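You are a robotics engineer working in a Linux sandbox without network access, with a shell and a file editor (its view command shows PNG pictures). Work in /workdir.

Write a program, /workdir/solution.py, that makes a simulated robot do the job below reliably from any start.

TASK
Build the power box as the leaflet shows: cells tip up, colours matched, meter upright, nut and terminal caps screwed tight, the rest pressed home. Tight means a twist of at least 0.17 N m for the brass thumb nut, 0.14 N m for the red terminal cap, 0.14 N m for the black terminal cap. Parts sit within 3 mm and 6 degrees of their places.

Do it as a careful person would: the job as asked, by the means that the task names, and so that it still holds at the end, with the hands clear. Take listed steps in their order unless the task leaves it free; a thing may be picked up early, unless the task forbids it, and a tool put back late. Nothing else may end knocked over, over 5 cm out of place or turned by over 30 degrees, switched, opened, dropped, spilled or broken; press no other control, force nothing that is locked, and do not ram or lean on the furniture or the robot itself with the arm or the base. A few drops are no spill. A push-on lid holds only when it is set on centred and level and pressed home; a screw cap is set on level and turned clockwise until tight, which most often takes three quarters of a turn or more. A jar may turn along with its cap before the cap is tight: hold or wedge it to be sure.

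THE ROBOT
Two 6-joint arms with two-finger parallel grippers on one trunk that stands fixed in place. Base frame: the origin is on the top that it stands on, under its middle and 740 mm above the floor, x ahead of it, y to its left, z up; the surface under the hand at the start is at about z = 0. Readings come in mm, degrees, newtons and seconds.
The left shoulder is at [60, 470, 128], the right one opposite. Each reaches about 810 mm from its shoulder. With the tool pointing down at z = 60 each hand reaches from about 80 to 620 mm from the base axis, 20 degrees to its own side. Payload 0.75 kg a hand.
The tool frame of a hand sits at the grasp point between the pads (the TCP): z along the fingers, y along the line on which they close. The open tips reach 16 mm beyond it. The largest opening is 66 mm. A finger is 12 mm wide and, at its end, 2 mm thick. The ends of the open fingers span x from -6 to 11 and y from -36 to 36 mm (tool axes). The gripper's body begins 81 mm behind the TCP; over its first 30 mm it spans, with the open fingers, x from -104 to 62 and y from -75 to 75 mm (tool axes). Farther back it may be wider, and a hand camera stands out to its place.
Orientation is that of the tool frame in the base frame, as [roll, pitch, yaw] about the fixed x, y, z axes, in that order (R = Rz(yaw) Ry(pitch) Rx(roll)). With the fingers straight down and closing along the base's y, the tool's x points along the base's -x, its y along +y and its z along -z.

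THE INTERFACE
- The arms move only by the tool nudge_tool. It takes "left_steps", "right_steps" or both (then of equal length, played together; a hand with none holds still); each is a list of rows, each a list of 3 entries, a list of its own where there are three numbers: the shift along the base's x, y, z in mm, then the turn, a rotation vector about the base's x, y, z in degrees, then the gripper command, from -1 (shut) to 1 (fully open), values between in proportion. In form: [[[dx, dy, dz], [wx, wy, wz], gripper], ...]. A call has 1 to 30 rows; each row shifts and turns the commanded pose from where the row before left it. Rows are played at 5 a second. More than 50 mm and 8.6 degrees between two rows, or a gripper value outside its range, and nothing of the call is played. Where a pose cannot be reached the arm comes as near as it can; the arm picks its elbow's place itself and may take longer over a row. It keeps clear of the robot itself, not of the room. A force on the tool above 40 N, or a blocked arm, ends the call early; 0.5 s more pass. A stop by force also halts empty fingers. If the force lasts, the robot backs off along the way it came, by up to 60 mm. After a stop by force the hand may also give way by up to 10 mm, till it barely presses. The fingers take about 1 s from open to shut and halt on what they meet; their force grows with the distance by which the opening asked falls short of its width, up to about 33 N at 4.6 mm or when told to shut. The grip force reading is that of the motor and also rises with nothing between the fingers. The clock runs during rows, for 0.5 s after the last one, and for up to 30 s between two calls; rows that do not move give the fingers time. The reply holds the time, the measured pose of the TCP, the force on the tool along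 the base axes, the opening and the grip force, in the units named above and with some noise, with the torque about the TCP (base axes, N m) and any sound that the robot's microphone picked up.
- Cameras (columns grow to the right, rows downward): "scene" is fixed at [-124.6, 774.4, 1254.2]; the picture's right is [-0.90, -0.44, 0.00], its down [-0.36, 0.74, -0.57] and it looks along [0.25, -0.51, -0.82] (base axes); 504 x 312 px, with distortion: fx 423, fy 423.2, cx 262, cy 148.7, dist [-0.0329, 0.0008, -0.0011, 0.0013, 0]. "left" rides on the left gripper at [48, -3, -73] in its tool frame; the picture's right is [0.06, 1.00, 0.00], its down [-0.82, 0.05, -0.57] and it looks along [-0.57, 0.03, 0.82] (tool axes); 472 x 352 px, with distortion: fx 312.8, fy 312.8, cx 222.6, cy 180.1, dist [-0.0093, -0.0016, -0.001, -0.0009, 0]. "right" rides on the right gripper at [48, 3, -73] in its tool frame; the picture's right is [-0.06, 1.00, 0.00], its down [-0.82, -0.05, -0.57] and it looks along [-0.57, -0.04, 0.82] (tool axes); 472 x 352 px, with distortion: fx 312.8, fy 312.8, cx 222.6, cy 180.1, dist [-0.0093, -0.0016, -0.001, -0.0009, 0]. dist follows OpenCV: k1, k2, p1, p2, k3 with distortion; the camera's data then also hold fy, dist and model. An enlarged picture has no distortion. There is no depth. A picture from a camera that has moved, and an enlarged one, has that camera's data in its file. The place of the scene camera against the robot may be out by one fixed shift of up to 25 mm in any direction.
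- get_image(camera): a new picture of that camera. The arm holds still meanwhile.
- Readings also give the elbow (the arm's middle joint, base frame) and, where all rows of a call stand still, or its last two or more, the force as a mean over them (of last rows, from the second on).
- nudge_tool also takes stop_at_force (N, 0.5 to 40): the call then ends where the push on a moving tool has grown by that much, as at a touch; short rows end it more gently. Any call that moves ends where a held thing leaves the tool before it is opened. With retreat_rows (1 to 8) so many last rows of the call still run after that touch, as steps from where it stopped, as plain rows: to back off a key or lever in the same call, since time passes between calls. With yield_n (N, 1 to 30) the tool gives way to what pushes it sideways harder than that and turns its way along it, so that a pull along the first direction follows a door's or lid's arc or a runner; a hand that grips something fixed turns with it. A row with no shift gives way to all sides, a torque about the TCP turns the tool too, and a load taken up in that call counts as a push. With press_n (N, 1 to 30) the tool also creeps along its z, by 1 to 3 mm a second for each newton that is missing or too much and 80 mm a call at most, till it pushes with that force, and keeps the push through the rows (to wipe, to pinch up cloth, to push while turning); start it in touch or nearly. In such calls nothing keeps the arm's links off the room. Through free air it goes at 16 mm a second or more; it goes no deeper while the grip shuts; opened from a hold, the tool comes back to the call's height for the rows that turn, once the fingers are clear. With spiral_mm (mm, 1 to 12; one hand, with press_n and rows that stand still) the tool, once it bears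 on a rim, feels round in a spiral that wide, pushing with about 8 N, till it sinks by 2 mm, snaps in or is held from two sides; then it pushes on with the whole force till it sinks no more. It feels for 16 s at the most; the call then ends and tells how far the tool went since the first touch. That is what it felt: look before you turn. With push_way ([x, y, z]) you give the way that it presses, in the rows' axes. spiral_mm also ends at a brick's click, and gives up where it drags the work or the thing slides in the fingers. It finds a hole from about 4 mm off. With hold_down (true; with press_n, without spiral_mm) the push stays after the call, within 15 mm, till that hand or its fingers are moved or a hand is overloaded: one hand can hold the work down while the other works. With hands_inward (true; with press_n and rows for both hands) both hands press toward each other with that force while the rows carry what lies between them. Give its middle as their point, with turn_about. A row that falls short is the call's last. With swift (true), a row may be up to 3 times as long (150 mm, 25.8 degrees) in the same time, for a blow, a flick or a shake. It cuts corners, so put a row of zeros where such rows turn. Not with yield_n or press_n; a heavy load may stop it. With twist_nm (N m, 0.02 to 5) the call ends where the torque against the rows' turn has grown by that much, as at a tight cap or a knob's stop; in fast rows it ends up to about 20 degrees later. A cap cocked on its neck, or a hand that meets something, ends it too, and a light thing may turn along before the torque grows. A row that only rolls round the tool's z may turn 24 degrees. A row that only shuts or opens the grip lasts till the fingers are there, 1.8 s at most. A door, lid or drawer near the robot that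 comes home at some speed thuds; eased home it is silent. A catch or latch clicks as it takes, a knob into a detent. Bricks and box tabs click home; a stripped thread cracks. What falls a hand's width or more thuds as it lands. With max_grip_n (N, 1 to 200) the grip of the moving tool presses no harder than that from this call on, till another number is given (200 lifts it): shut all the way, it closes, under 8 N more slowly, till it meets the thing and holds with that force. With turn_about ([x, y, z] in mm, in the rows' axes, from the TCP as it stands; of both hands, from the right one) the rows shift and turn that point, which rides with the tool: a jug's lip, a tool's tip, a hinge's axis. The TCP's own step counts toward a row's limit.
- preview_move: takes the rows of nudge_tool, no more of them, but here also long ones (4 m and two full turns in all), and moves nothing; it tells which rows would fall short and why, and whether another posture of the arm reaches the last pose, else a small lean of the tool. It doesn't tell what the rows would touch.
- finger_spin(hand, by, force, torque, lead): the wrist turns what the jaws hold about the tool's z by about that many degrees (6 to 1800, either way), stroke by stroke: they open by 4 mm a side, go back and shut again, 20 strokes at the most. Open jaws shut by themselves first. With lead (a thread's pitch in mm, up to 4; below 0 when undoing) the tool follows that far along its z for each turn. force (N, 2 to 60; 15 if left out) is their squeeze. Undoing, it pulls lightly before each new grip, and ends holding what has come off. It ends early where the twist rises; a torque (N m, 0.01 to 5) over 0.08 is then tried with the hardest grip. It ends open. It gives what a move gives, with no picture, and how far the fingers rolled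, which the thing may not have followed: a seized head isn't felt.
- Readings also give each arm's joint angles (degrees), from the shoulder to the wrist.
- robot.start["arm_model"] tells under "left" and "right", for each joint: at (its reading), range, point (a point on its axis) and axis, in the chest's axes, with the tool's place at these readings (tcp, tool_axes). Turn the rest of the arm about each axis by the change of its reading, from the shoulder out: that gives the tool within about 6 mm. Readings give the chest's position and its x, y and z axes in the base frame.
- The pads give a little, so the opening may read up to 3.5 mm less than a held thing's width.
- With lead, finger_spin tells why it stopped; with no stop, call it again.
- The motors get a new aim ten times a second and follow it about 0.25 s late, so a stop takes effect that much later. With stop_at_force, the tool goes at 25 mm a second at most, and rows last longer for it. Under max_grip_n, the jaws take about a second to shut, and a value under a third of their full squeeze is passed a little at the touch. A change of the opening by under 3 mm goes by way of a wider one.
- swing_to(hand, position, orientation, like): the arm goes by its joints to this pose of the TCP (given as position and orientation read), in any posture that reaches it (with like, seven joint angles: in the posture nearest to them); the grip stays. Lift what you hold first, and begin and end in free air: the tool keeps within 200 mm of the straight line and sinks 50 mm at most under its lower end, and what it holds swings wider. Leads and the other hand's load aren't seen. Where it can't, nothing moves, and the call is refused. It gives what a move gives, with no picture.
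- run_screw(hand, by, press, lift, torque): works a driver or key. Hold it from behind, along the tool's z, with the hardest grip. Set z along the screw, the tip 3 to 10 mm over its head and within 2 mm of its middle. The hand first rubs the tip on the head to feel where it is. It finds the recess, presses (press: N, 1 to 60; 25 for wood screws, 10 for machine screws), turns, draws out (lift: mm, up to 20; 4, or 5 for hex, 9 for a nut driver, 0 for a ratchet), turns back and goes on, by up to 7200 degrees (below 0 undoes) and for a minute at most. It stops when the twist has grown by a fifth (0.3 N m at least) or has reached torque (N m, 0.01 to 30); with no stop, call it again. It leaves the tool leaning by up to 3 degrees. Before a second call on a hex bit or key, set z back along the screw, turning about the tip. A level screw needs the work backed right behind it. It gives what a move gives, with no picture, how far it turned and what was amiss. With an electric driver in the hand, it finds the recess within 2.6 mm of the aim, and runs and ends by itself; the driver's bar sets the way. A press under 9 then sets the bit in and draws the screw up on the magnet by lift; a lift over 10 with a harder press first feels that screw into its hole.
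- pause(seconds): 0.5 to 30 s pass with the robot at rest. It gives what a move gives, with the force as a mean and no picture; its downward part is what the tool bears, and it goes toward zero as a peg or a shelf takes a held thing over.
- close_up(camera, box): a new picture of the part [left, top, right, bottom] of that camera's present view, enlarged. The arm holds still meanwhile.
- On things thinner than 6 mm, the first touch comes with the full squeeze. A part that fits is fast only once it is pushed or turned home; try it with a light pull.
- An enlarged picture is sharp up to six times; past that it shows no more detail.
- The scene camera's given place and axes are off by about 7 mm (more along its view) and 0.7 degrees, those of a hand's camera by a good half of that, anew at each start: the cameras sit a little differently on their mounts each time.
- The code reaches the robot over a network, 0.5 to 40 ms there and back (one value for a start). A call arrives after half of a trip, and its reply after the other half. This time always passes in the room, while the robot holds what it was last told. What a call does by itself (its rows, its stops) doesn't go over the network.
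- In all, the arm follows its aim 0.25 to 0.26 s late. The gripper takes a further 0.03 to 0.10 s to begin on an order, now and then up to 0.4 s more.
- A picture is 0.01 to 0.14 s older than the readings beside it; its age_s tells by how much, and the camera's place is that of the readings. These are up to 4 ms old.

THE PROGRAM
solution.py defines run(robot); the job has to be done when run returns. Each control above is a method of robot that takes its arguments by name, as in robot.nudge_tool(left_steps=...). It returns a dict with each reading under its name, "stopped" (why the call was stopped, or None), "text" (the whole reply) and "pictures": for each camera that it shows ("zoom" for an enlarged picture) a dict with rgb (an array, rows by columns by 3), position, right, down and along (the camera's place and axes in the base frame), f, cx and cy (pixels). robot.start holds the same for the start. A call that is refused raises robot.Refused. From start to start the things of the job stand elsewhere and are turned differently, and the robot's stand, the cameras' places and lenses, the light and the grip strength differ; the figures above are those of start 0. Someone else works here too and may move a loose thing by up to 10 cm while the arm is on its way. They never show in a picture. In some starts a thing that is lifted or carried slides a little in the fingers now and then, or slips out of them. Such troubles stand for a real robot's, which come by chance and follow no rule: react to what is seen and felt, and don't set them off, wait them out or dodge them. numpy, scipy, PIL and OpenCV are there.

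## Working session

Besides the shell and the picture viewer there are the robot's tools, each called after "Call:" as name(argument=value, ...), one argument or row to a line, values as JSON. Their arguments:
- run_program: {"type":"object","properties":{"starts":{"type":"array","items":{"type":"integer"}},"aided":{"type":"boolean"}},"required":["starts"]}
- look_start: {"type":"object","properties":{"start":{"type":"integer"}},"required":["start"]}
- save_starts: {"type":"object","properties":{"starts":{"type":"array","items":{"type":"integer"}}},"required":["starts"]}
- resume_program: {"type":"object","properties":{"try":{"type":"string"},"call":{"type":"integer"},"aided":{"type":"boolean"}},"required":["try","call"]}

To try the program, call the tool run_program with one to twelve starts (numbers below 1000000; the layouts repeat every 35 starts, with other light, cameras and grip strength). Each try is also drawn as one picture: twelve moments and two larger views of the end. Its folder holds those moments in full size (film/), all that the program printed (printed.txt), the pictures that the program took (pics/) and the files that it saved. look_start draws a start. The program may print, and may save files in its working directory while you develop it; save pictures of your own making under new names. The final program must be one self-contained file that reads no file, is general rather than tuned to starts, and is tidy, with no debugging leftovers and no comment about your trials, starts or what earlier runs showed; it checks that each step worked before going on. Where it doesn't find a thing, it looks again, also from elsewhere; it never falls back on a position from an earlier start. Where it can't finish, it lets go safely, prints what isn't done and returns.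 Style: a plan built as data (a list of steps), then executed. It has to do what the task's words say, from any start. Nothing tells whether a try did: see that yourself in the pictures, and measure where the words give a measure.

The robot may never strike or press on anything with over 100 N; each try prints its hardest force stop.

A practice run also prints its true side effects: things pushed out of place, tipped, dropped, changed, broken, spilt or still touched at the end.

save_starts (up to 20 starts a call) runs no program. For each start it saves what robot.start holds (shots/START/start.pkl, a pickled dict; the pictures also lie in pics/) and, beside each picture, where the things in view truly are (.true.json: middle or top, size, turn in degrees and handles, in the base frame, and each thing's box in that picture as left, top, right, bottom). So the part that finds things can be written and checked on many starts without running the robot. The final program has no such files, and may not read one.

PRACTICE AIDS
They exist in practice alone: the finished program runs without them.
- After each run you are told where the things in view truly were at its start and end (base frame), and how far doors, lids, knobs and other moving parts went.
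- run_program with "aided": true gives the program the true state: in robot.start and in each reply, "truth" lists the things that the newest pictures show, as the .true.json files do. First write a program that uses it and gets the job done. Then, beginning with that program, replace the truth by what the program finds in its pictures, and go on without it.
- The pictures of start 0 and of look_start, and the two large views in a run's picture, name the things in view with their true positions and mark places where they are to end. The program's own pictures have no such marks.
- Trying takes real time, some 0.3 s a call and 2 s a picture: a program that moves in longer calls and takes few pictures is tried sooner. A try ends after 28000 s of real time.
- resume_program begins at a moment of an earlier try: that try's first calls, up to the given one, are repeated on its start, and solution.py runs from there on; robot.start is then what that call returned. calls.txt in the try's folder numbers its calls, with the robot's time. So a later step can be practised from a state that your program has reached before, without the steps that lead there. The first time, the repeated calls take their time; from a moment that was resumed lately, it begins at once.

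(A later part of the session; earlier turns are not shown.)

```bash
cd /workdir && ls -R runs/004_start1 | head -80; head -c 1500 runs/004_start1/printed.txt; grep -n "__" runs/004_start1/printed.txt; cat runs/004_start1/calls.txt; pip list 2>/dev/null; which gcc g++ cc clang
```

```text
runs/004_start1:
calls.txt
film
film.png
pics
printed.txt
solution.py

runs/004_start1/film:
00_0s.png
01_0s.png
02_0s.png
03_0s.png
04_0s.png
05_0s.png
06_0s.png
07_0s.png
08_0s.png
09_0s.png
10_0s.png
11_0s.png

runs/004_start1/pics:
000_left.json
000_left.png
000_right.json
000_right.png
000_scene.json
000_scene.png
001_zoom.json
001_zoom.png
002_zoom.json
002_zoom.png
003_zoom.json
003_zoom.png
004_zoom.json
004_zoom.png
005_zoom.json
005_zoom.png
006_zoom.json
006_zoom.png
007_zoom.json
007_zoom.png
008_zoom.json
008_zoom.png
009_zoom.json
009_zoom.png
010_zoom.json
010_zoom.png
011_zoom.json
011_zoom.png
012_zoom.json
012_zoom.png
[{'name': 'power box base', 'centre': [352.0, 8.0, 53.0], 'size': [210.0, 122.0, 106.0], 'yaw': -94.0, 'tilt': 0, 'foot_top_z': [0.0, 106.0]}, {'name': 'battery cell', 'centre': [474.0, 313.0, 33.0], 'size': [18.0, 18.0, 65.0], 'yaw': -118.0, 'tilt': 0, 'foot_top_z': [0.0, 65.0]}, {'name': 'battery cell', 'centre': [137.0, 320.0, 33.0], 'size': [18.0, 18.0, 65.0], 'yaw': 171.0, 'tilt': 0, 'foot_top_z': [0.0, 65.0]}, {'name': 'battery cell', 'centre': [591.0, 337.0, 33.0], 'size': [18.0, 18.0, 65.0], 'yaw': -126.0, 'tilt': 0, 'foot_top_z': [0.0, 65.0]}, {'name': 'battery cell', 'centre': [247.0, 49.0, 33.0], 'size': [18.0, 18.0, 65.0], 'yaw': -28.0, 'tilt': 0, 'foot_top_z': [0.0, 65.0]}, {'name': 'battery cell', 'centre': [451.0, -1.0, 33.0], 'size': [18.0, 18.0, 65.0], 'yaw': -97.0, 'tilt': 0, 'foot_top_z': [0.0, 65.0]}, {'name': 'battery cell', 'centre':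 [153.0, 104.0, 33.0], 'size': [18.0, 18.0, 65.0], 'yaw': -67.0, 'tilt': 0, 'foot_top_z': [0.0, 65.0]}, {'name': 'contact plate', 'centre': [212.0, -157.0, 14.0], 'size': [80.0, 60.0, 8.0], 'yaw': -85.0, 'tilt': 0, 'foot_top_z': [10.0, 18.0]}, {'name': 'brass thumb nut', 'centre': [241.0, -70.0, 8.0], 'size': [25.0, 25.0, 15.0], 'yaw': 137.0, 'tilt': 0, 'foot_top_z': [0.0, 15.0]}, {'name': 'red fuse', 'centre': [342.0, 391.0, 5.0], 'size': [9.0, 29.0, 33.0], 'yaw': -109.0, 'tilt': 90, 'foot_top_z': [0.0, 9.0]}, {'name': 'blue fuse', 'centre': [199.0, 195.0, 17.0], 'size': [9.0, 29.0, 33.0], 'yaw': -51.0, 'tilt': 0, 'foot_top_2:['Refused', '__class__', '__delattr__', '__dict__', '__dir__', '__doc__', '__eq__', '__firstlineno__', '__format__', '__ge__', '__getattr__', '__getattribute__', '__getstate__', '__gt__', '__hash__', '__init__', '__init_subclass__', '__le__', '__lt__', '__module__', '__ne__', '__new__', '__reduce__', '__reduce_ex__', '__repr__', '__setattr__', '__sizeof__', '__static_attributes__', '__str__', '__subclasshook__', '__weakref__', '_answer', '_n', 'start']
1 0.0 s close_up
2 0.0 s close_up
3 0.1 s close_up
4 0.1 s close_up
5 0.1 s close_up
6 0.1 s close_up
7 0.1 s close_up
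8 0.1 s close_up
9 0.1 s close_up
10 0.2 s close_up
11 0.2 s close_up
12 0.2 s close_upwhich: no gcc in (/usr/local/sbin:/usr/local/bin:/usr/sbin:/usr/bin:/sbin:/bin)
which: no g++ in (/usr/local/sbin:/usr/local/bin:/usr/sbin:/usr/bin:/sbin:/bin)
which: no cc in (/usr/local/sbin:/usr/local/bin:/usr/sbin:/usr/bin:/sbin:/bin)
which: no clang in (/usr/local/sbin:/usr/local/bin:/usr/sbin:/usr/bin:/sbin:/bin)
```

View /workdir/runs/004_start1/film.png

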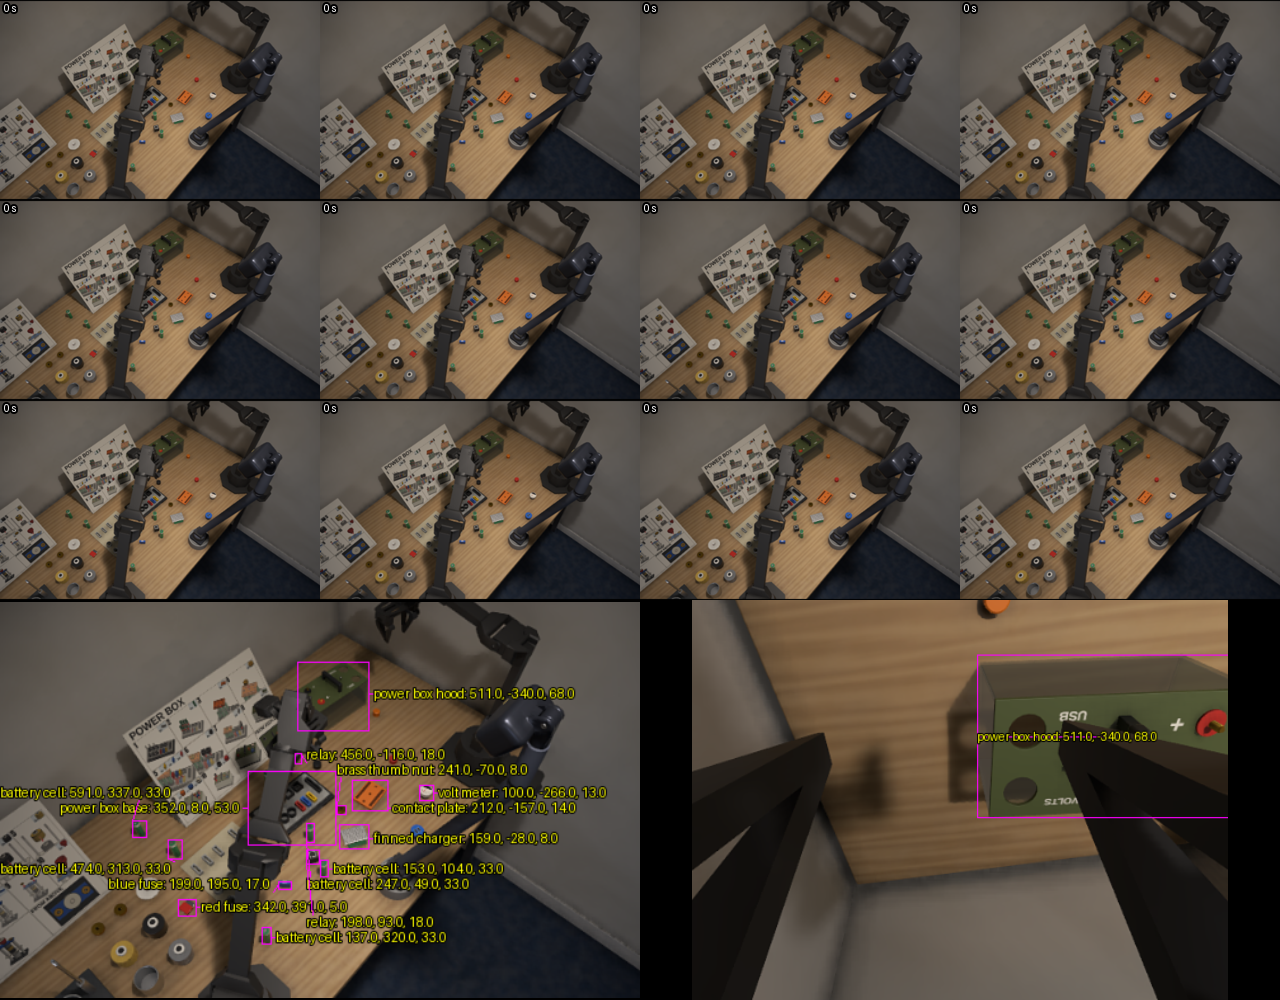

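```bash
cd /workdir && cat > solution.py <<'E'
import numpy as np, pickle, time
from PIL import Image
from scipy.spatial.transform import Rotation as Rot
def run(robot):
    t0=time.time()
    r=robot.nudge_tool(left_steps=[[[10,0,0],[0,-4,0],1]]*8)
    print(r['text']); print(r.keys(), time.time()-t0)
    r=robot.get_image(camera='left')
    print(r['text'], r.keys(), time.time()-t0)
    for y in (0,117,234):
        for x in (0,157,314):
            r=robot.close_up(camera='left',box=[x,y,x+157,y+117])
    print(time.time()-t0)
    r=robot.nudge_tool(left_steps=[[[-10,40,0],[0,3.2,0],1]]*10)
    print(r['text'], time.time()-t0)
    r=robot.get_image(camera='scene')
    for y in range(0,312,52):
        for x in range(84,420,84):
            r=robot.close_up(camera='scene',box=[x,y,x+84,y+52])
    print(time.time()-t0)
E
```

```text
(no output)
```

Call:
run_program(
  starts=[1],
  aided=true,
)

```text
start 1: the program ran to its end; ended at 5 s after 37 calls; force stops 0; side effects: none; picture: runs/005_start1/film.png
truly, at the start (base frame, mm): power box base middle [352.0, 8.0, 53.0], turned -94.0 degrees; battery cell middle [474.0, 313.0, 33.0], turned -118.0 degrees; battery cell middle [137.0, 320.0, 33.0], turned 171.0 degrees; battery cell middle [591.0, 337.0, 33.0], turned -126.0 degrees; battery cell middle [247.0, 49.0, 33.0], turned -28.0 degrees; battery cell middle [451.0, -1.0, 33.0], turned -97.0 degrees; battery cell middle [153.0, 104.0, 33.0], turned -67.0 degrees; contact plate middle [212.0, -157.0, 14.0], turned -85.0 degrees; brass thumb nut middle [241.0, -70.0, 8.0], turned 137.0 degrees; red fuse middle [342.0, 391.0, 5.0], turned -109.0 degrees; blue fuse middle [199.0, 195.0, 17.0], turned -51.0 degrees; relay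 middle [456.0, -116.0, 18.0], turned -165.0 degrees; relay middle [198.0, 93.0, 18.0], turned -33.0 degrees; finned charger middle [159.0, -28.0, 8.0], turned -32.0 degrees; power box hood middle [511.0, -340.0, 68.0], turned -96.0 degrees; volt meter middle [100.0, -266.0, 13.0], turned 14.0 degrees
truly, at the end (base frame, mm): power box base middle [352.0, 8.0, 53.0], turned -94.0 degrees; battery cell middle [137.0, 320.0, 33.0], turned 171.0 degrees; battery cell middle [591.0, 337.0, 33.0], turned -126.0 degrees; battery cell middle [247.0, 49.0, 33.0], turned -28.0 degrees; battery cell middle [451.0, -1.0, 33.0], turned -97.0 degrees; battery cell middle [153.0, 104.0, 33.0], turned -67.0 degrees; contact plate middle [212.0, -157.0, 14.0], turned -85.0 degrees; brass thumb nut middle [241.0, -70.0, 8.0], turned 137.0 degrees; blue fuse middle [199.0, 195.0, 17.0], turned -51.0 degrees; yellow fuse middle [155.0, 374.0, 17.0], turned -169.0 degrees; relay middle [456.0, -116.0, 18.0], turned -165.0 degrees; relay middle [198.0, 93.0, 18.0], turned -33.0 degrees; finned charger middle [159.0, -28.0, 8.0], turned -32.0 degrees; power box hood middle [511.0, -340.0, 68.0], turned -96.0 degrees; volt meter middle [100.0, -266.0, 13.0], turned 14.0 degrees; charging outlet middle [42.0, -144.0, 13.0], turned -17.0 degrees
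t: 2.1
left_position: [366.3, 40.8, 277.2]
left_orientation: [177.9, 30.7, 178.6]
left_force: [10.8, -22.2, 8.6]
left_torque: [0.18, 0.27, 0.07]
left_opening: 66.1
left_grasp_force: 0.1
left_joint angles: [64.8, 27.4, 0.0, 46.8, -28.2, 92.6, 59.2]
left_elbow: [141.0, 296.9, 366.9]
right_position: [396.3, -471.1, 282.7]
right_orientation: [-179.9, -0.8, -180.0]
right_force: [-4.1, -0.8, -3.3]
right_torque: [0.05, -0.33, -0.01]
right_opening: 66.1
right_grasp_force: 0.0
right_joint angles: [-0.1, -3.0, 0.0, 83.1, -0.1, 100.7, -0.2]
right_elbow: [103.9, -470.1, 431.1]
left joints allow a turn about the tool's z of: [230.0, -110.0]
chest position: [-0.1, -0.1, 128.0]
chest axes: [[1.0, 0.0, 0.0], [0.0, 1.0, 0.0], [0.0, 0.0, 1.0]]
dict_keys(['stopped', 'text', 't', 'left_position', 'left_orientation', 'left_force', 'left_torque', 'left_opening', 'left_grasp_force', 'left_joint angles', 'left_elbow', 'right_position', 'right_orientation', 'right_force', 'right_torque', 'right_opening', 'right_grasp_force', 'right_joint angles', 'right_elbow', "left joints allow a turn about the tool's z of", 'chest position', 'chest axes', 'truth', 'pictures']) 2.0932061672210693
taken dict_keys(['stopped', 'text', 'taken', 'truth', 'pictures']) 2.8105826377868652
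6.5266900062561035
t: 4.8
left_position: [267.2, 443.9, 293.4]
left_orientation: [180.0, -0.1, 179.7]
left_force: [7.8, -0.4, 4.7]
left_torque: [0.07, -0.3, 0.04]
left_opening: 66.1
left_grasp_force: 0.0
left_joint angles: [7.2, -26.9, 0.0, 103.3, 0.0, 103.7, 6.8]
left_elbow: [-22.0, 480.1, 422.9]
right_position: [396.3, -471.1, 282.8]
right_orientation: [-179.9, -0.8, -180.0]
right_force: [-3.4, -0.2, -2.8]
right_torque: [0.1, -0.24, 0.01]
right_opening: 66.1
right_grasp_force: 0.1
right_joint angles: [-0.1, -3.0, 0.0, 83.1, -0.1, 100.8, -0.2]
right_elbow: [103.9, -470.1, 431.1]
left joints allow a turn about the tool's z of: [180.0, -160.0]
chest position: [-0.1, -0.1, 128.0]
chest axes: [[1.0, 0.0, 0.0], [0.0, 1.0, 0.0], [0.0, 0.0, 1.0]] 8.960970640182495
19.785418033599854
```

```bash
cd /workdir && ls runs/005_start1/pics | grep png | tr '\n' ' '; cat > mont.py <<'E'
import sys,glob
from PIL import Image, ImageDraw
def mont(files,cols,out,scale=1.0,label=True):
    ims=[Image.open(f).convert('RGB') for f in files]
    ims=[i.resize((int(i.width*scale),int(i.height*scale)),Image.LANCZOS) for i in ims]
    w=max(i.width for i in ims);h=max(i.height for i in ims)
    rows=(len(ims)+cols-1)//cols
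    M=Image.new('RGB',(w*cols,h*rows))
    d=ImageDraw.Draw(M)
    for k,i in enumerate(ims):
        M.paste(i,(w*(k%cols),h*(k//cols)))
        if label: d.text((w*(k%cols)+2,h*(k//cols)+2),files[k].split('/')[-1][:-4],fill=(255,255,0))
    M.save(out)
if __name__=='__main__':
    out,cols,scale=sys.argv[1],int(sys.argv[2]),float(sys.argv[3])
    mont(sys.argv[4:],cols,out,scale)
E
python3 - <<'E'
import glob
from mont import mont
z=sorted(glob.glob('runs/005_start1/pics/*zoom.png'))
mont(z[:9],3,'/tmp/a.png',label=False)
mont(z[9:],4,'/tmp/b.png',label=False)
E
```

```text
000_left.png 000_right.png 000_scene.png 002_left.png 003_zoom.png 004_zoom.png 005_zoom.png 006_zoom.png 007_zoom.png 008_zoom.png 009_zoom.png 010_zoom.png 011_zoom.png 013_scene.png 014_zoom.png 015_zoom.png 016_zoom.png 017_zoom.png 018_zoom.png 019_zoom.png 020_zoom.png 021_zoom.png 022_zoom.png 023_zoom.png 024_zoom.png 025_zoom.png 026_zoom.png 027_zoom.png 028_zoom.png 029_zoom.png 030_zoom.png 031_zoom.png 032_zoom.png 033_zoom.png 034_zoom.png 035_zoom.png 036_zoom.png 037_zoom.png 
```

View /tmp/a.png

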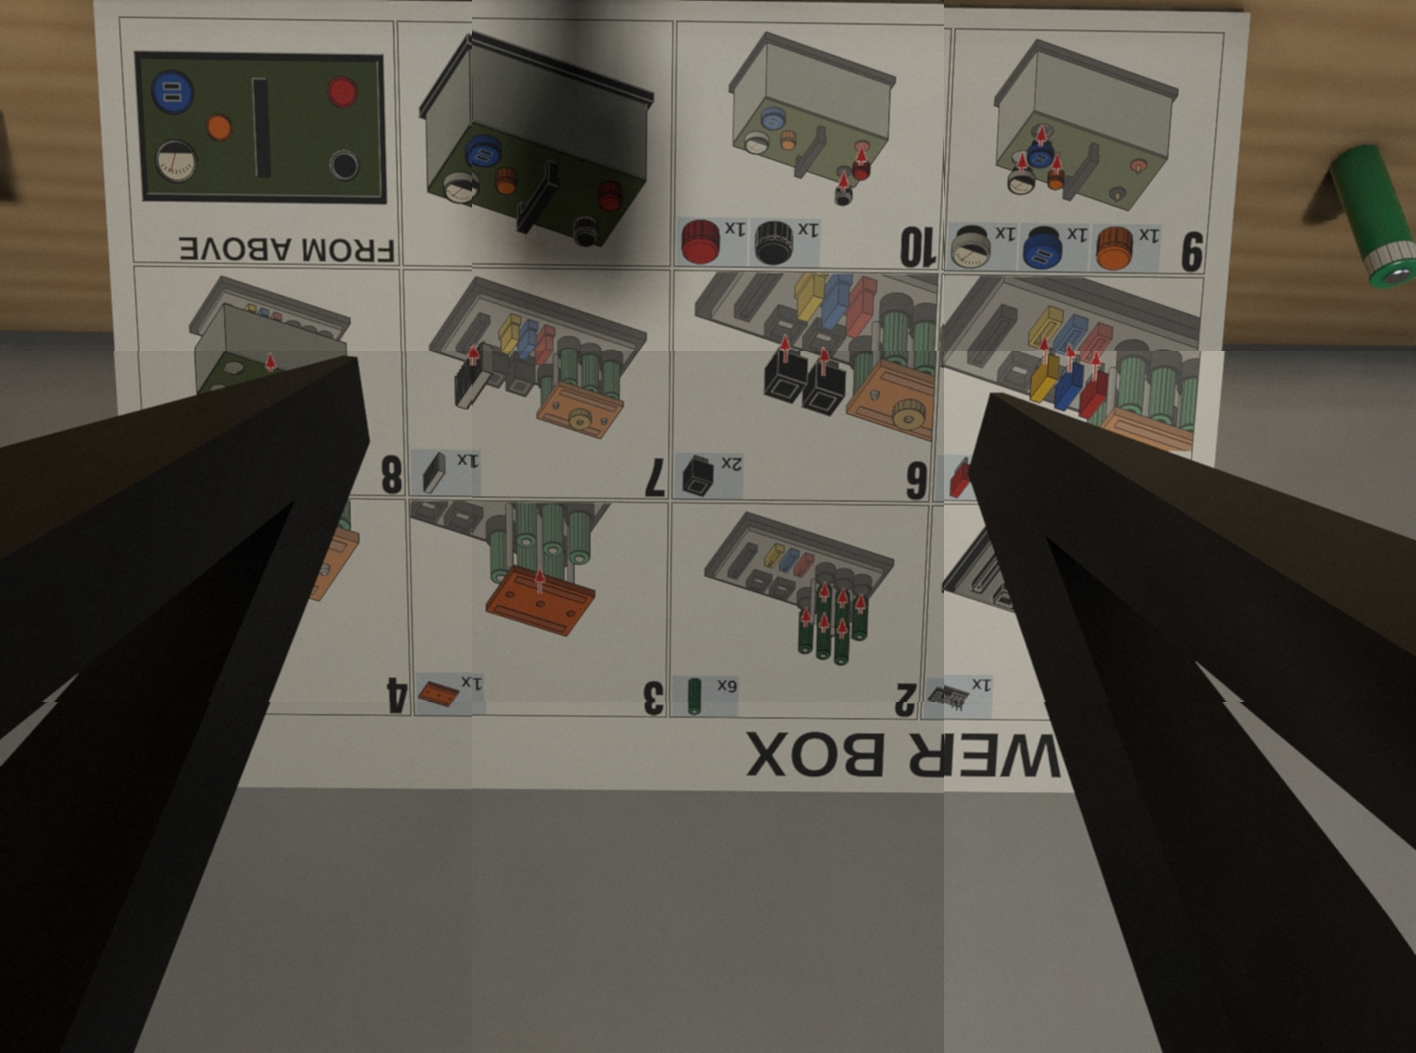

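View /tmp/b.png

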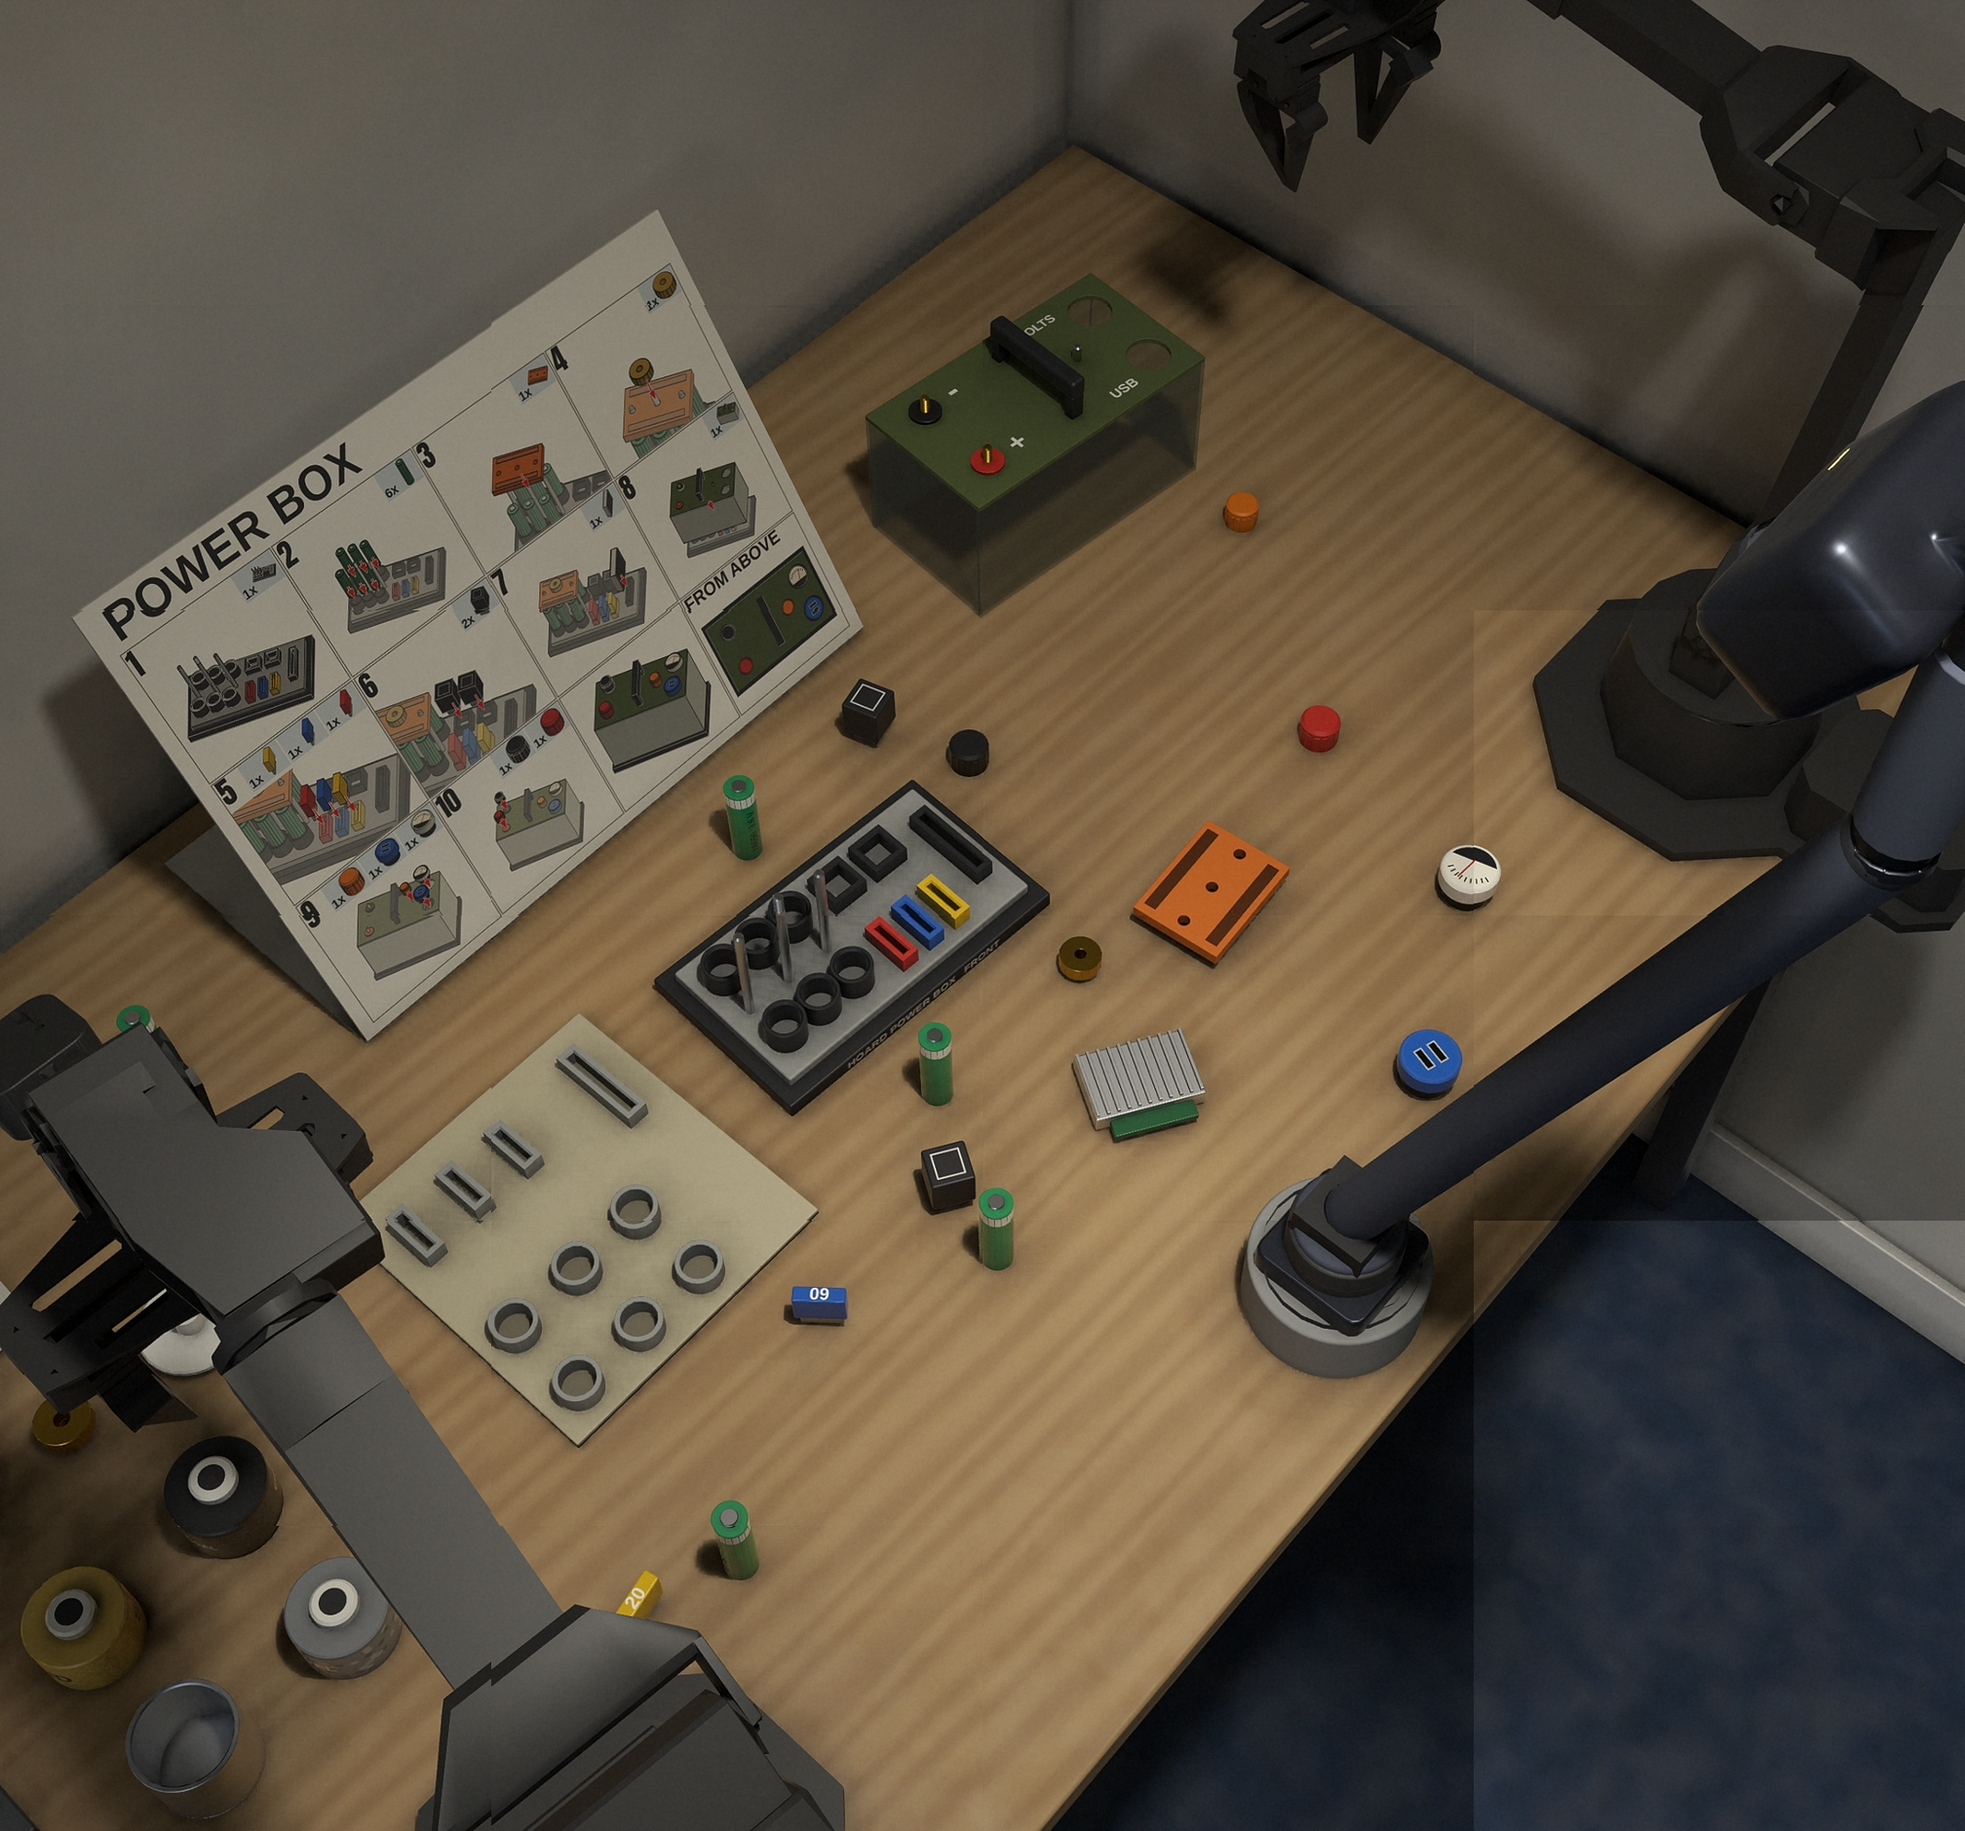

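```bash
cd /workdir && python3 - <<'E'
import pickle,numpy as np
from PIL import Image
np.set_printoptions(suppress=True,precision=2,linewidth=200)
M=Image.new('RGB',(504*4,312*5))
for s in range(40):
    d=pickle.load(open(f'shots/{s}/start.pkl','rb'))
    p=d['pictures']['scene'];l=d['pictures']['left'];r=d['pictures']['right']
    from scipy.spatial.transform import Rotation as R
    Rl=R.from_euler('xyz',d['left_orientation'],degrees=True).as_matrix()
    if s%2==0: print(s,p['position'],p['along'],p['f'],p['rgb'].shape[:2],'|',l['f'],l['cx'],l['cy'],l['rgb'].shape[:2],Rl.T@(l['position']-d['left_position']),Rl.T@l['along'],d['left_position'],d['right_position'])
    if s<20: M.paste(Image.fromarray(p['rgb']),(504*(s%4),312*(s//4)))
M.save('/tmp/a.png')
E
```

```text
0 [-124.6  774.4 1254.2] [ 0.25 -0.51 -0.82] 423.0 (312, 504) | 312.8 222.6 180.1 (352, 472) [ 48.33  -2.6  -73.01] [-0.57  0.03  0.82] [318.8, 151.9, 255.1] [265.3, -112.4, 291.9]
2 [-467.4  852.7 1310.4] [ 0.44 -0.54 -0.72] 423.0 (312, 504) | 312.8 222.6 180.1 (352, 472) [ 47.74  -2.35 -71.85] [-0.57  0.03  0.82] [287.8, 16.2, 255.7] [328.7, -257.3, 279.8]
4 [-151.2  846.8 1149.7] [ 0.25 -0.63 -0.74] 423.0 (312, 504) | 312.8 222.6 180.1 (352, 472) [ 47.69  -1.98 -73.01] [-0.57  0.04  0.82] [286.9, 27.2, 253.9] [276.0, -221.0, 313.0]
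6 [-102.5  765.4 1167.8] [ 0.32 -0.52 -0.8 ] 423.0 (312, 504) | 312.8 222.6 180.1 (352, 472) [ 47.02  -2.97 -72.83] [-0.57  0.03  0.82] [284.9, 210.1, 300.6] [284.5, -50.1, 283.3]
8 [-173.6 -448.4  936.7] [ 0.44  0.48 -0.76] 386.4 (312, 504) | 312.8 222.6 180.1 (352, 472) [ 48.18  -3.38 -72.54] [-0.57  0.03  0.82] [380.6, 301.2, 255.6] [300.8, -470.1, 325.2]
10 [-39.6 492.8 983.7] [ 0.28 -0.51 -0.82] 350.0 (312, 504) | 312.8 222.6 180.1 (352, 472) [ 48.35  -3.43 -72.74] [-0.57  0.03  0.82] [396.4, 470.7, 282.7] [350.3, -436.6, 288.7]
12 [-131.1  592.6  817.3] [ 0.43 -0.57 -0.7 ] 394.6 (312, 504) | 312.8 222.6 180.1 (352, 472) [ 47.93  -2.44 -73.23] [-0.57  0.03  0.82] [343.7, 79.9, 254.4] [314.1, -161.1, 255.1]
14 [-113.5  504.4  888.9] [ 0.33 -0.52 -0.79] 324.5 (312, 504) | 312.8 222.6 180.1 (352, 472) [ 47.92  -3.65 -72.94] [-0.57  0.03  0.82] [395.1, 470.8, 203.3] [275.8, -314.9, 312.0]
16 [-113.6  120.2 1399.4] [ 0.24 -0.15 -0.96] 362.0 (312, 504) | 312.8 222.6 180.1 (352, 472) [ 47.75  -3.37 -72.85] [-0.57  0.04  0.82] [331.5, 119.6, 249.8] [302.5, -181.8, 291.2]
18 [  11.7 -475.1  903.5] [ 0.4   0.48 -0.78] 376.0 (312, 504) | 312.8 222.6 180.1 (352, 472) [ 48.12  -3.4  -72.82] [-0.57  0.03  0.82] [321.7, 144.6, 255.3] [333.2, -115.5, 254.2]
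20 [-437.6 1346.1  820.4] [ 0.44 -0.79 -0.43] 423.0 (312, 504) | 312.8 222.6 180.1 (352, 472) [ 47.52  -1.98 -72.91] [-0.57  0.03  0.82] [335.6, 106.6, 216.4] [314.2, -160.8, 262.4]
22 [-314.9  605.5 1256.4] [ 0.41 -0.38 -0.83] 423.0 (312, 504) | 312.8 222.6 180.1 (352, 472) [ 47.73  -3.07 -73.03] [-0.57  0.04  0.82] [326.1, 134.3, 255.2] [335.6, -109.7, 254.6]
24 [-398.6  938.6 1532.8] [ 0.34 -0.51 -0.79] 423.0 (312, 504) | 312.8 222.6 180.1 (352, 472) [ 47.52  -3.2  -73.05] [-0.57  0.04  0.82] [288.0, 19.5, 253.5] [268.1, -231.3, 336.2]
26 [-227.4  616.8 1122.1] [ 0.36 -0.49 -0.8 ] 423.0 (312, 504) | 312.8 222.6 180.1 (352, 472) [ 47.55  -2.47 -72.94] [-0.57  0.03  0.82] [339.3, 95.2, 215.5] [395.6, -469.2, 209.9]
28 [-593.4 1009.4  586.8] [ 0.6  -0.73 -0.32] 423.0 (312, 504) | 312.8 222.6 180.1 (352, 472) [ 48.33  -2.67 -73.22] [-0.57  0.03  0.82] [331.8, 119.3, 254.7] [299.0, -189.0, 290.7]
30 [-322.5  502.  1162.3] [ 0.45 -0.42 -0.79] 423.0 (312, 504) | 312.8 222.6 180.1 (352, 472) [ 48.03  -2.42 -72.93] [-0.57  0.03  0.82] [288.3, 1.6, 214.5] [314.8, -275.7, 323.1]
32 [-51.9 628.3 936.7] [ 0.26 -0.53 -0.8 ] 404.3 (312, 504) | 312.8 222.6 180.1 (352, 472) [ 48.06  -3.35 -73.03] [-0.57  0.04  0.82] [348.4, 230.5, 255.6] [279.3, -73.4, 283.8]
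34 [ -83.2 -119.6 1128.7] [ 0.28  0.04 -0.96] 399.1 (312, 504) | 312.8 222.6 180.1 (352, 472) [ 48.09  -3.37 -73.04] [-0.57  0.04  0.82] [364.5, 311.5, 255.9] [396.2, -469.0, 249.9]
36 [-442.8  802.5  965.6] [ 0.5  -0.6  -0.62] 423.0 (312, 504) | 312.8 222.6 180.1 (352, 472) [ 47.19  -3.22 -73.12] [-0.57  0.04  0.82] [286.2, 35.5, 254.4] [396.4, -471.1, 249.1]
38 [  21.5 -147.4 1080.2] [ 0.2   0.06 -0.98] 282.9 (312, 504) | 312.8 222.6 180.1 (352, 472) [ 47.52  -2.53 -72.73] [-0.57  0.03  0.82] [342.5, 82.1, 215.5] [300.7, -186.2, 269.7]
```

View /tmp/a.png

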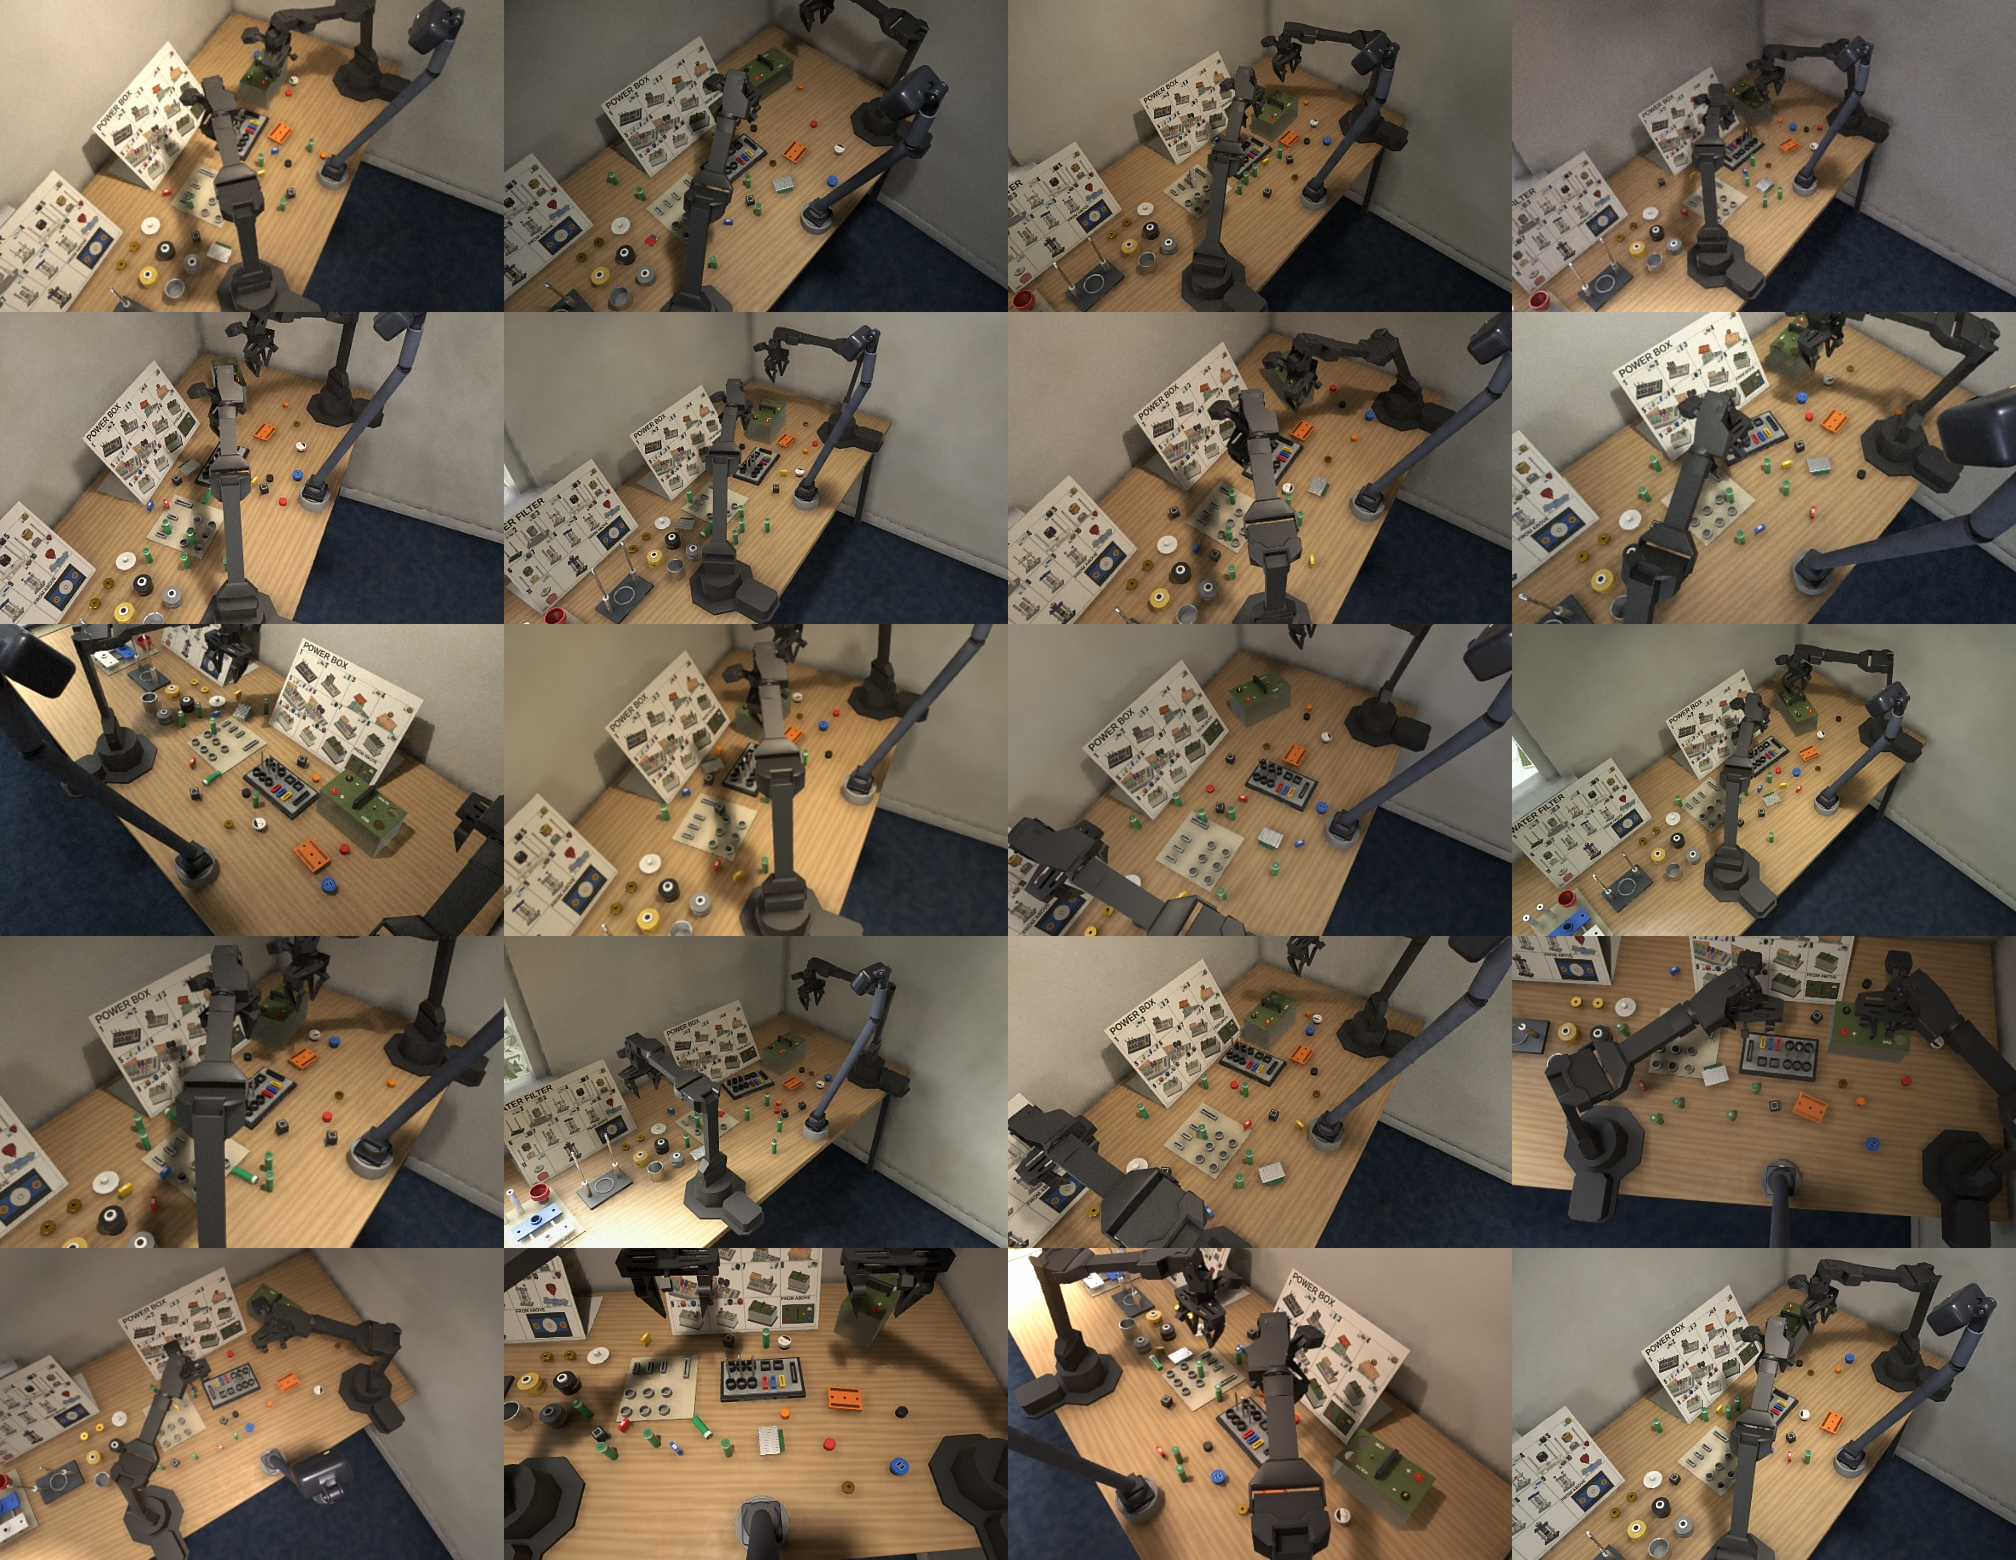

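```bash
mkdir -p /workdir/src && cd /workdir && cat > src/kin0.py <<'E'
import numpy as np
from scipy.spatial.transform import Rotation as Rot
def rx(a):
    c,s=np.cos(np.radians(a)),np.sin(np.radians(a)); return np.array([[1,0,0],[0,c,-s],[0,s,c]])
def ry(a):
    c,s=np.cos(np.radians(a)),np.sin(np.radians(a)); return np.array([[c,0,s],[0,1,0],[-s,0,c]])
def rz(a):
    c,s=np.cos(np.radians(a)),np.sin(np.radians(a)); return np.array([[c,-s,0],[s,c,0],[0,0,1]])
def pose(R=np.eye(3),p=(0,0,0)):
    T=np.eye(4);T[:3,:3]=R;T[:3,3]=p;return T
def inv(T):
    return pose(T[:3,:3].T,-T[:3,:3].T@T[:3,3])
SIDE={'left':-1,'right':1}
def fk(hand,q):
    s=SIDE[hand]
    R=rz(s*q[0])@ry(q[1]); p=np.array([60,-470*s,128.])+R@[60,0,300]
    R=R@ry(q[2]); p=p+R@[0,0,300]
    R=R@rz(s*q[3])@ry(q[4])@rz(s*q[5]); p=p+R@[0,0,199.7]
    return pose(R,p)
def q6(r,hand):
    q=r[hand+'_joint angles']; return np.array(q[:2]+q[3:])
def rd(r,hand):
    return pose(Rot.from_euler('xyz',r[hand+'_orientation'],degrees=True).as_matrix(),r[hand+'_position'])
DOWN=ry(180)
class Arm:
    def __init__(s,robot,hand):
        s.robot=robot;s.hand=hand;s.r=robot.start;s.cmd=rd(s.r,hand);s.g=1
    def go(s,T,g=None,step=30,turn=8,hold=0,**kw):
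        if g is not None: s.g=g
        d=T[:3,3]-s.cmd[:3,3]; w=Rot.from_matrix(T[:3,:3]@s.cmd[:3,:3].T).as_rotvec(degrees=True)
        n=int(max(1,np.ceil(np.linalg.norm(d)/step),np.ceil(np.linalg.norm(w)/turn)))
        rows=[[(d/n).tolist(),(w/n).tolist(),s.g]]*n+[[[0,0,0],[0,0,0],s.g]]*hold
        for i in range(0,len(rows),30):
            s.r=s.robot.nudge_tool(**{s.hand+'_steps':rows[i:i+30]},**kw)
        s.cmd=T.copy(); return s.r
    def by(s,d,**kw):
        T=s.cmd.copy();T[:3,3]+=d;return s.go(T,**kw)
E
python3 - <<'E'
import sys,pickle; sys.path.insert(0,'src')
from kin0 import *
np.set_printoptions(suppress=True,precision=3,linewidth=200)
for s in range(3):
    d=pickle.load(open(f'shots/{s}/start.pkl','rb'))
    for h in SIDE: print(np.abs(fk(h,q6(d,h))-rd(d,h))[:3].max(0))
r={'left_position': [366.3, 40.8, 277.2],'left_orientation': [177.9, 30.7, 178.6],'left_joint angles': [64.8, 27.4, 0.0, 46.8, -28.2, 92.6, 59.2]}
print(fk('left',q6(r,'left'))-rd(r,'left'))
E
cat src/kin0.py > solution.py; cat >> solution.py <<'E'
import time,os,pickle
def run(robot):
    np.set_printoptions(suppress=True,precision=2,linewidth=200)
    print('wall',time.time()%10000,os.getcwd())
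    base=[t for t in robot.start['truth'] if t['name']=='power box base'][0]
    c=np.array(base['centre']);c[2]=15
    log=[]
    arms={h:Arm(robot,h) for h in SIDE}
    arms['right'].go(pose(DOWN,[300,-400,280]))
    for h in ('left','right'):
        a=arms[h]; s=SIDE[h]
        az=np.degrees(np.arctan2(c[1]+470*s,c[0]-60))
        for yaw,tilt,dist in [(0,0,330),(0,-20,300),(50,0,300),(90,-20,300),(130,-20,300),(60,-35,260),(0,0,280),(0,15,350),(-50,0,300),(-90,-10,300),(-130,-20,300),(-60,-35,260),(0,0,330)]:
            R=rz(az-s*yaw*(1 if yaw>0 else .6))@ry(-tilt)@DOWN
            cam=c-R@[-.57,0,.82]*dist
            T=pose(R,cam-R@[48,0,-73])
            r=a.go(T)
            p=robot.get_image(camera=h)['pictures'][h]
            log.append((h,T,{k:v for k,v in r.items() if k!='pictures'},p))
            print(h,yaw,tilt,rd(r,h)[:3,3]-T[:3,3],Rot.from_matrix(rd(r,h)[:3,:3]@R.T).as_rotvec(degrees=True),r[h+'_force'],r['stopped'])
        if h=='left':
          for ax in range(3):
            for d in [1,1,1,1,1,1,-1,-1,-1,-1,-1,-1,-1,-1]:
                v=np.zeros(3);v[ax]=d
                r=a.by(v)
                print(ax,d,a.cmd[:3,3]-T[:3,3],rd(r,h)[:3,3]-T[:3,3],q6(r,h),r[h+'_force'])
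                p=robot.get_image(camera=h)['pictures'][h]
                log.append((h,a.cmd.copy(),{k:v for k,v in r.items() if k!='pictures'},p))
        a.go(pose(DOWN,[300,-400*s,280]))
    pickle.dump((base,log),open('log.pkl','wb'))
    print('wall',time.time()%10000, r['t'])
E
```

```text
[0.003 0.002 0.003 0.513]
[0.001 0.001 0.001 0.448]
[0.    0.    0.    0.234]
[0.002 0.001 0.002 0.56 ]
[0.002 0.001 0.002 0.546]
[0.002 0.002 0.002 0.427]
[[-0.     0.002 -0.     0.042]
 [ 0.002 -0.    -0.001 -0.401]
 [ 0.     0.001 -0.    -0.422]
 [ 0.     0.     0.     0.   ]]
```

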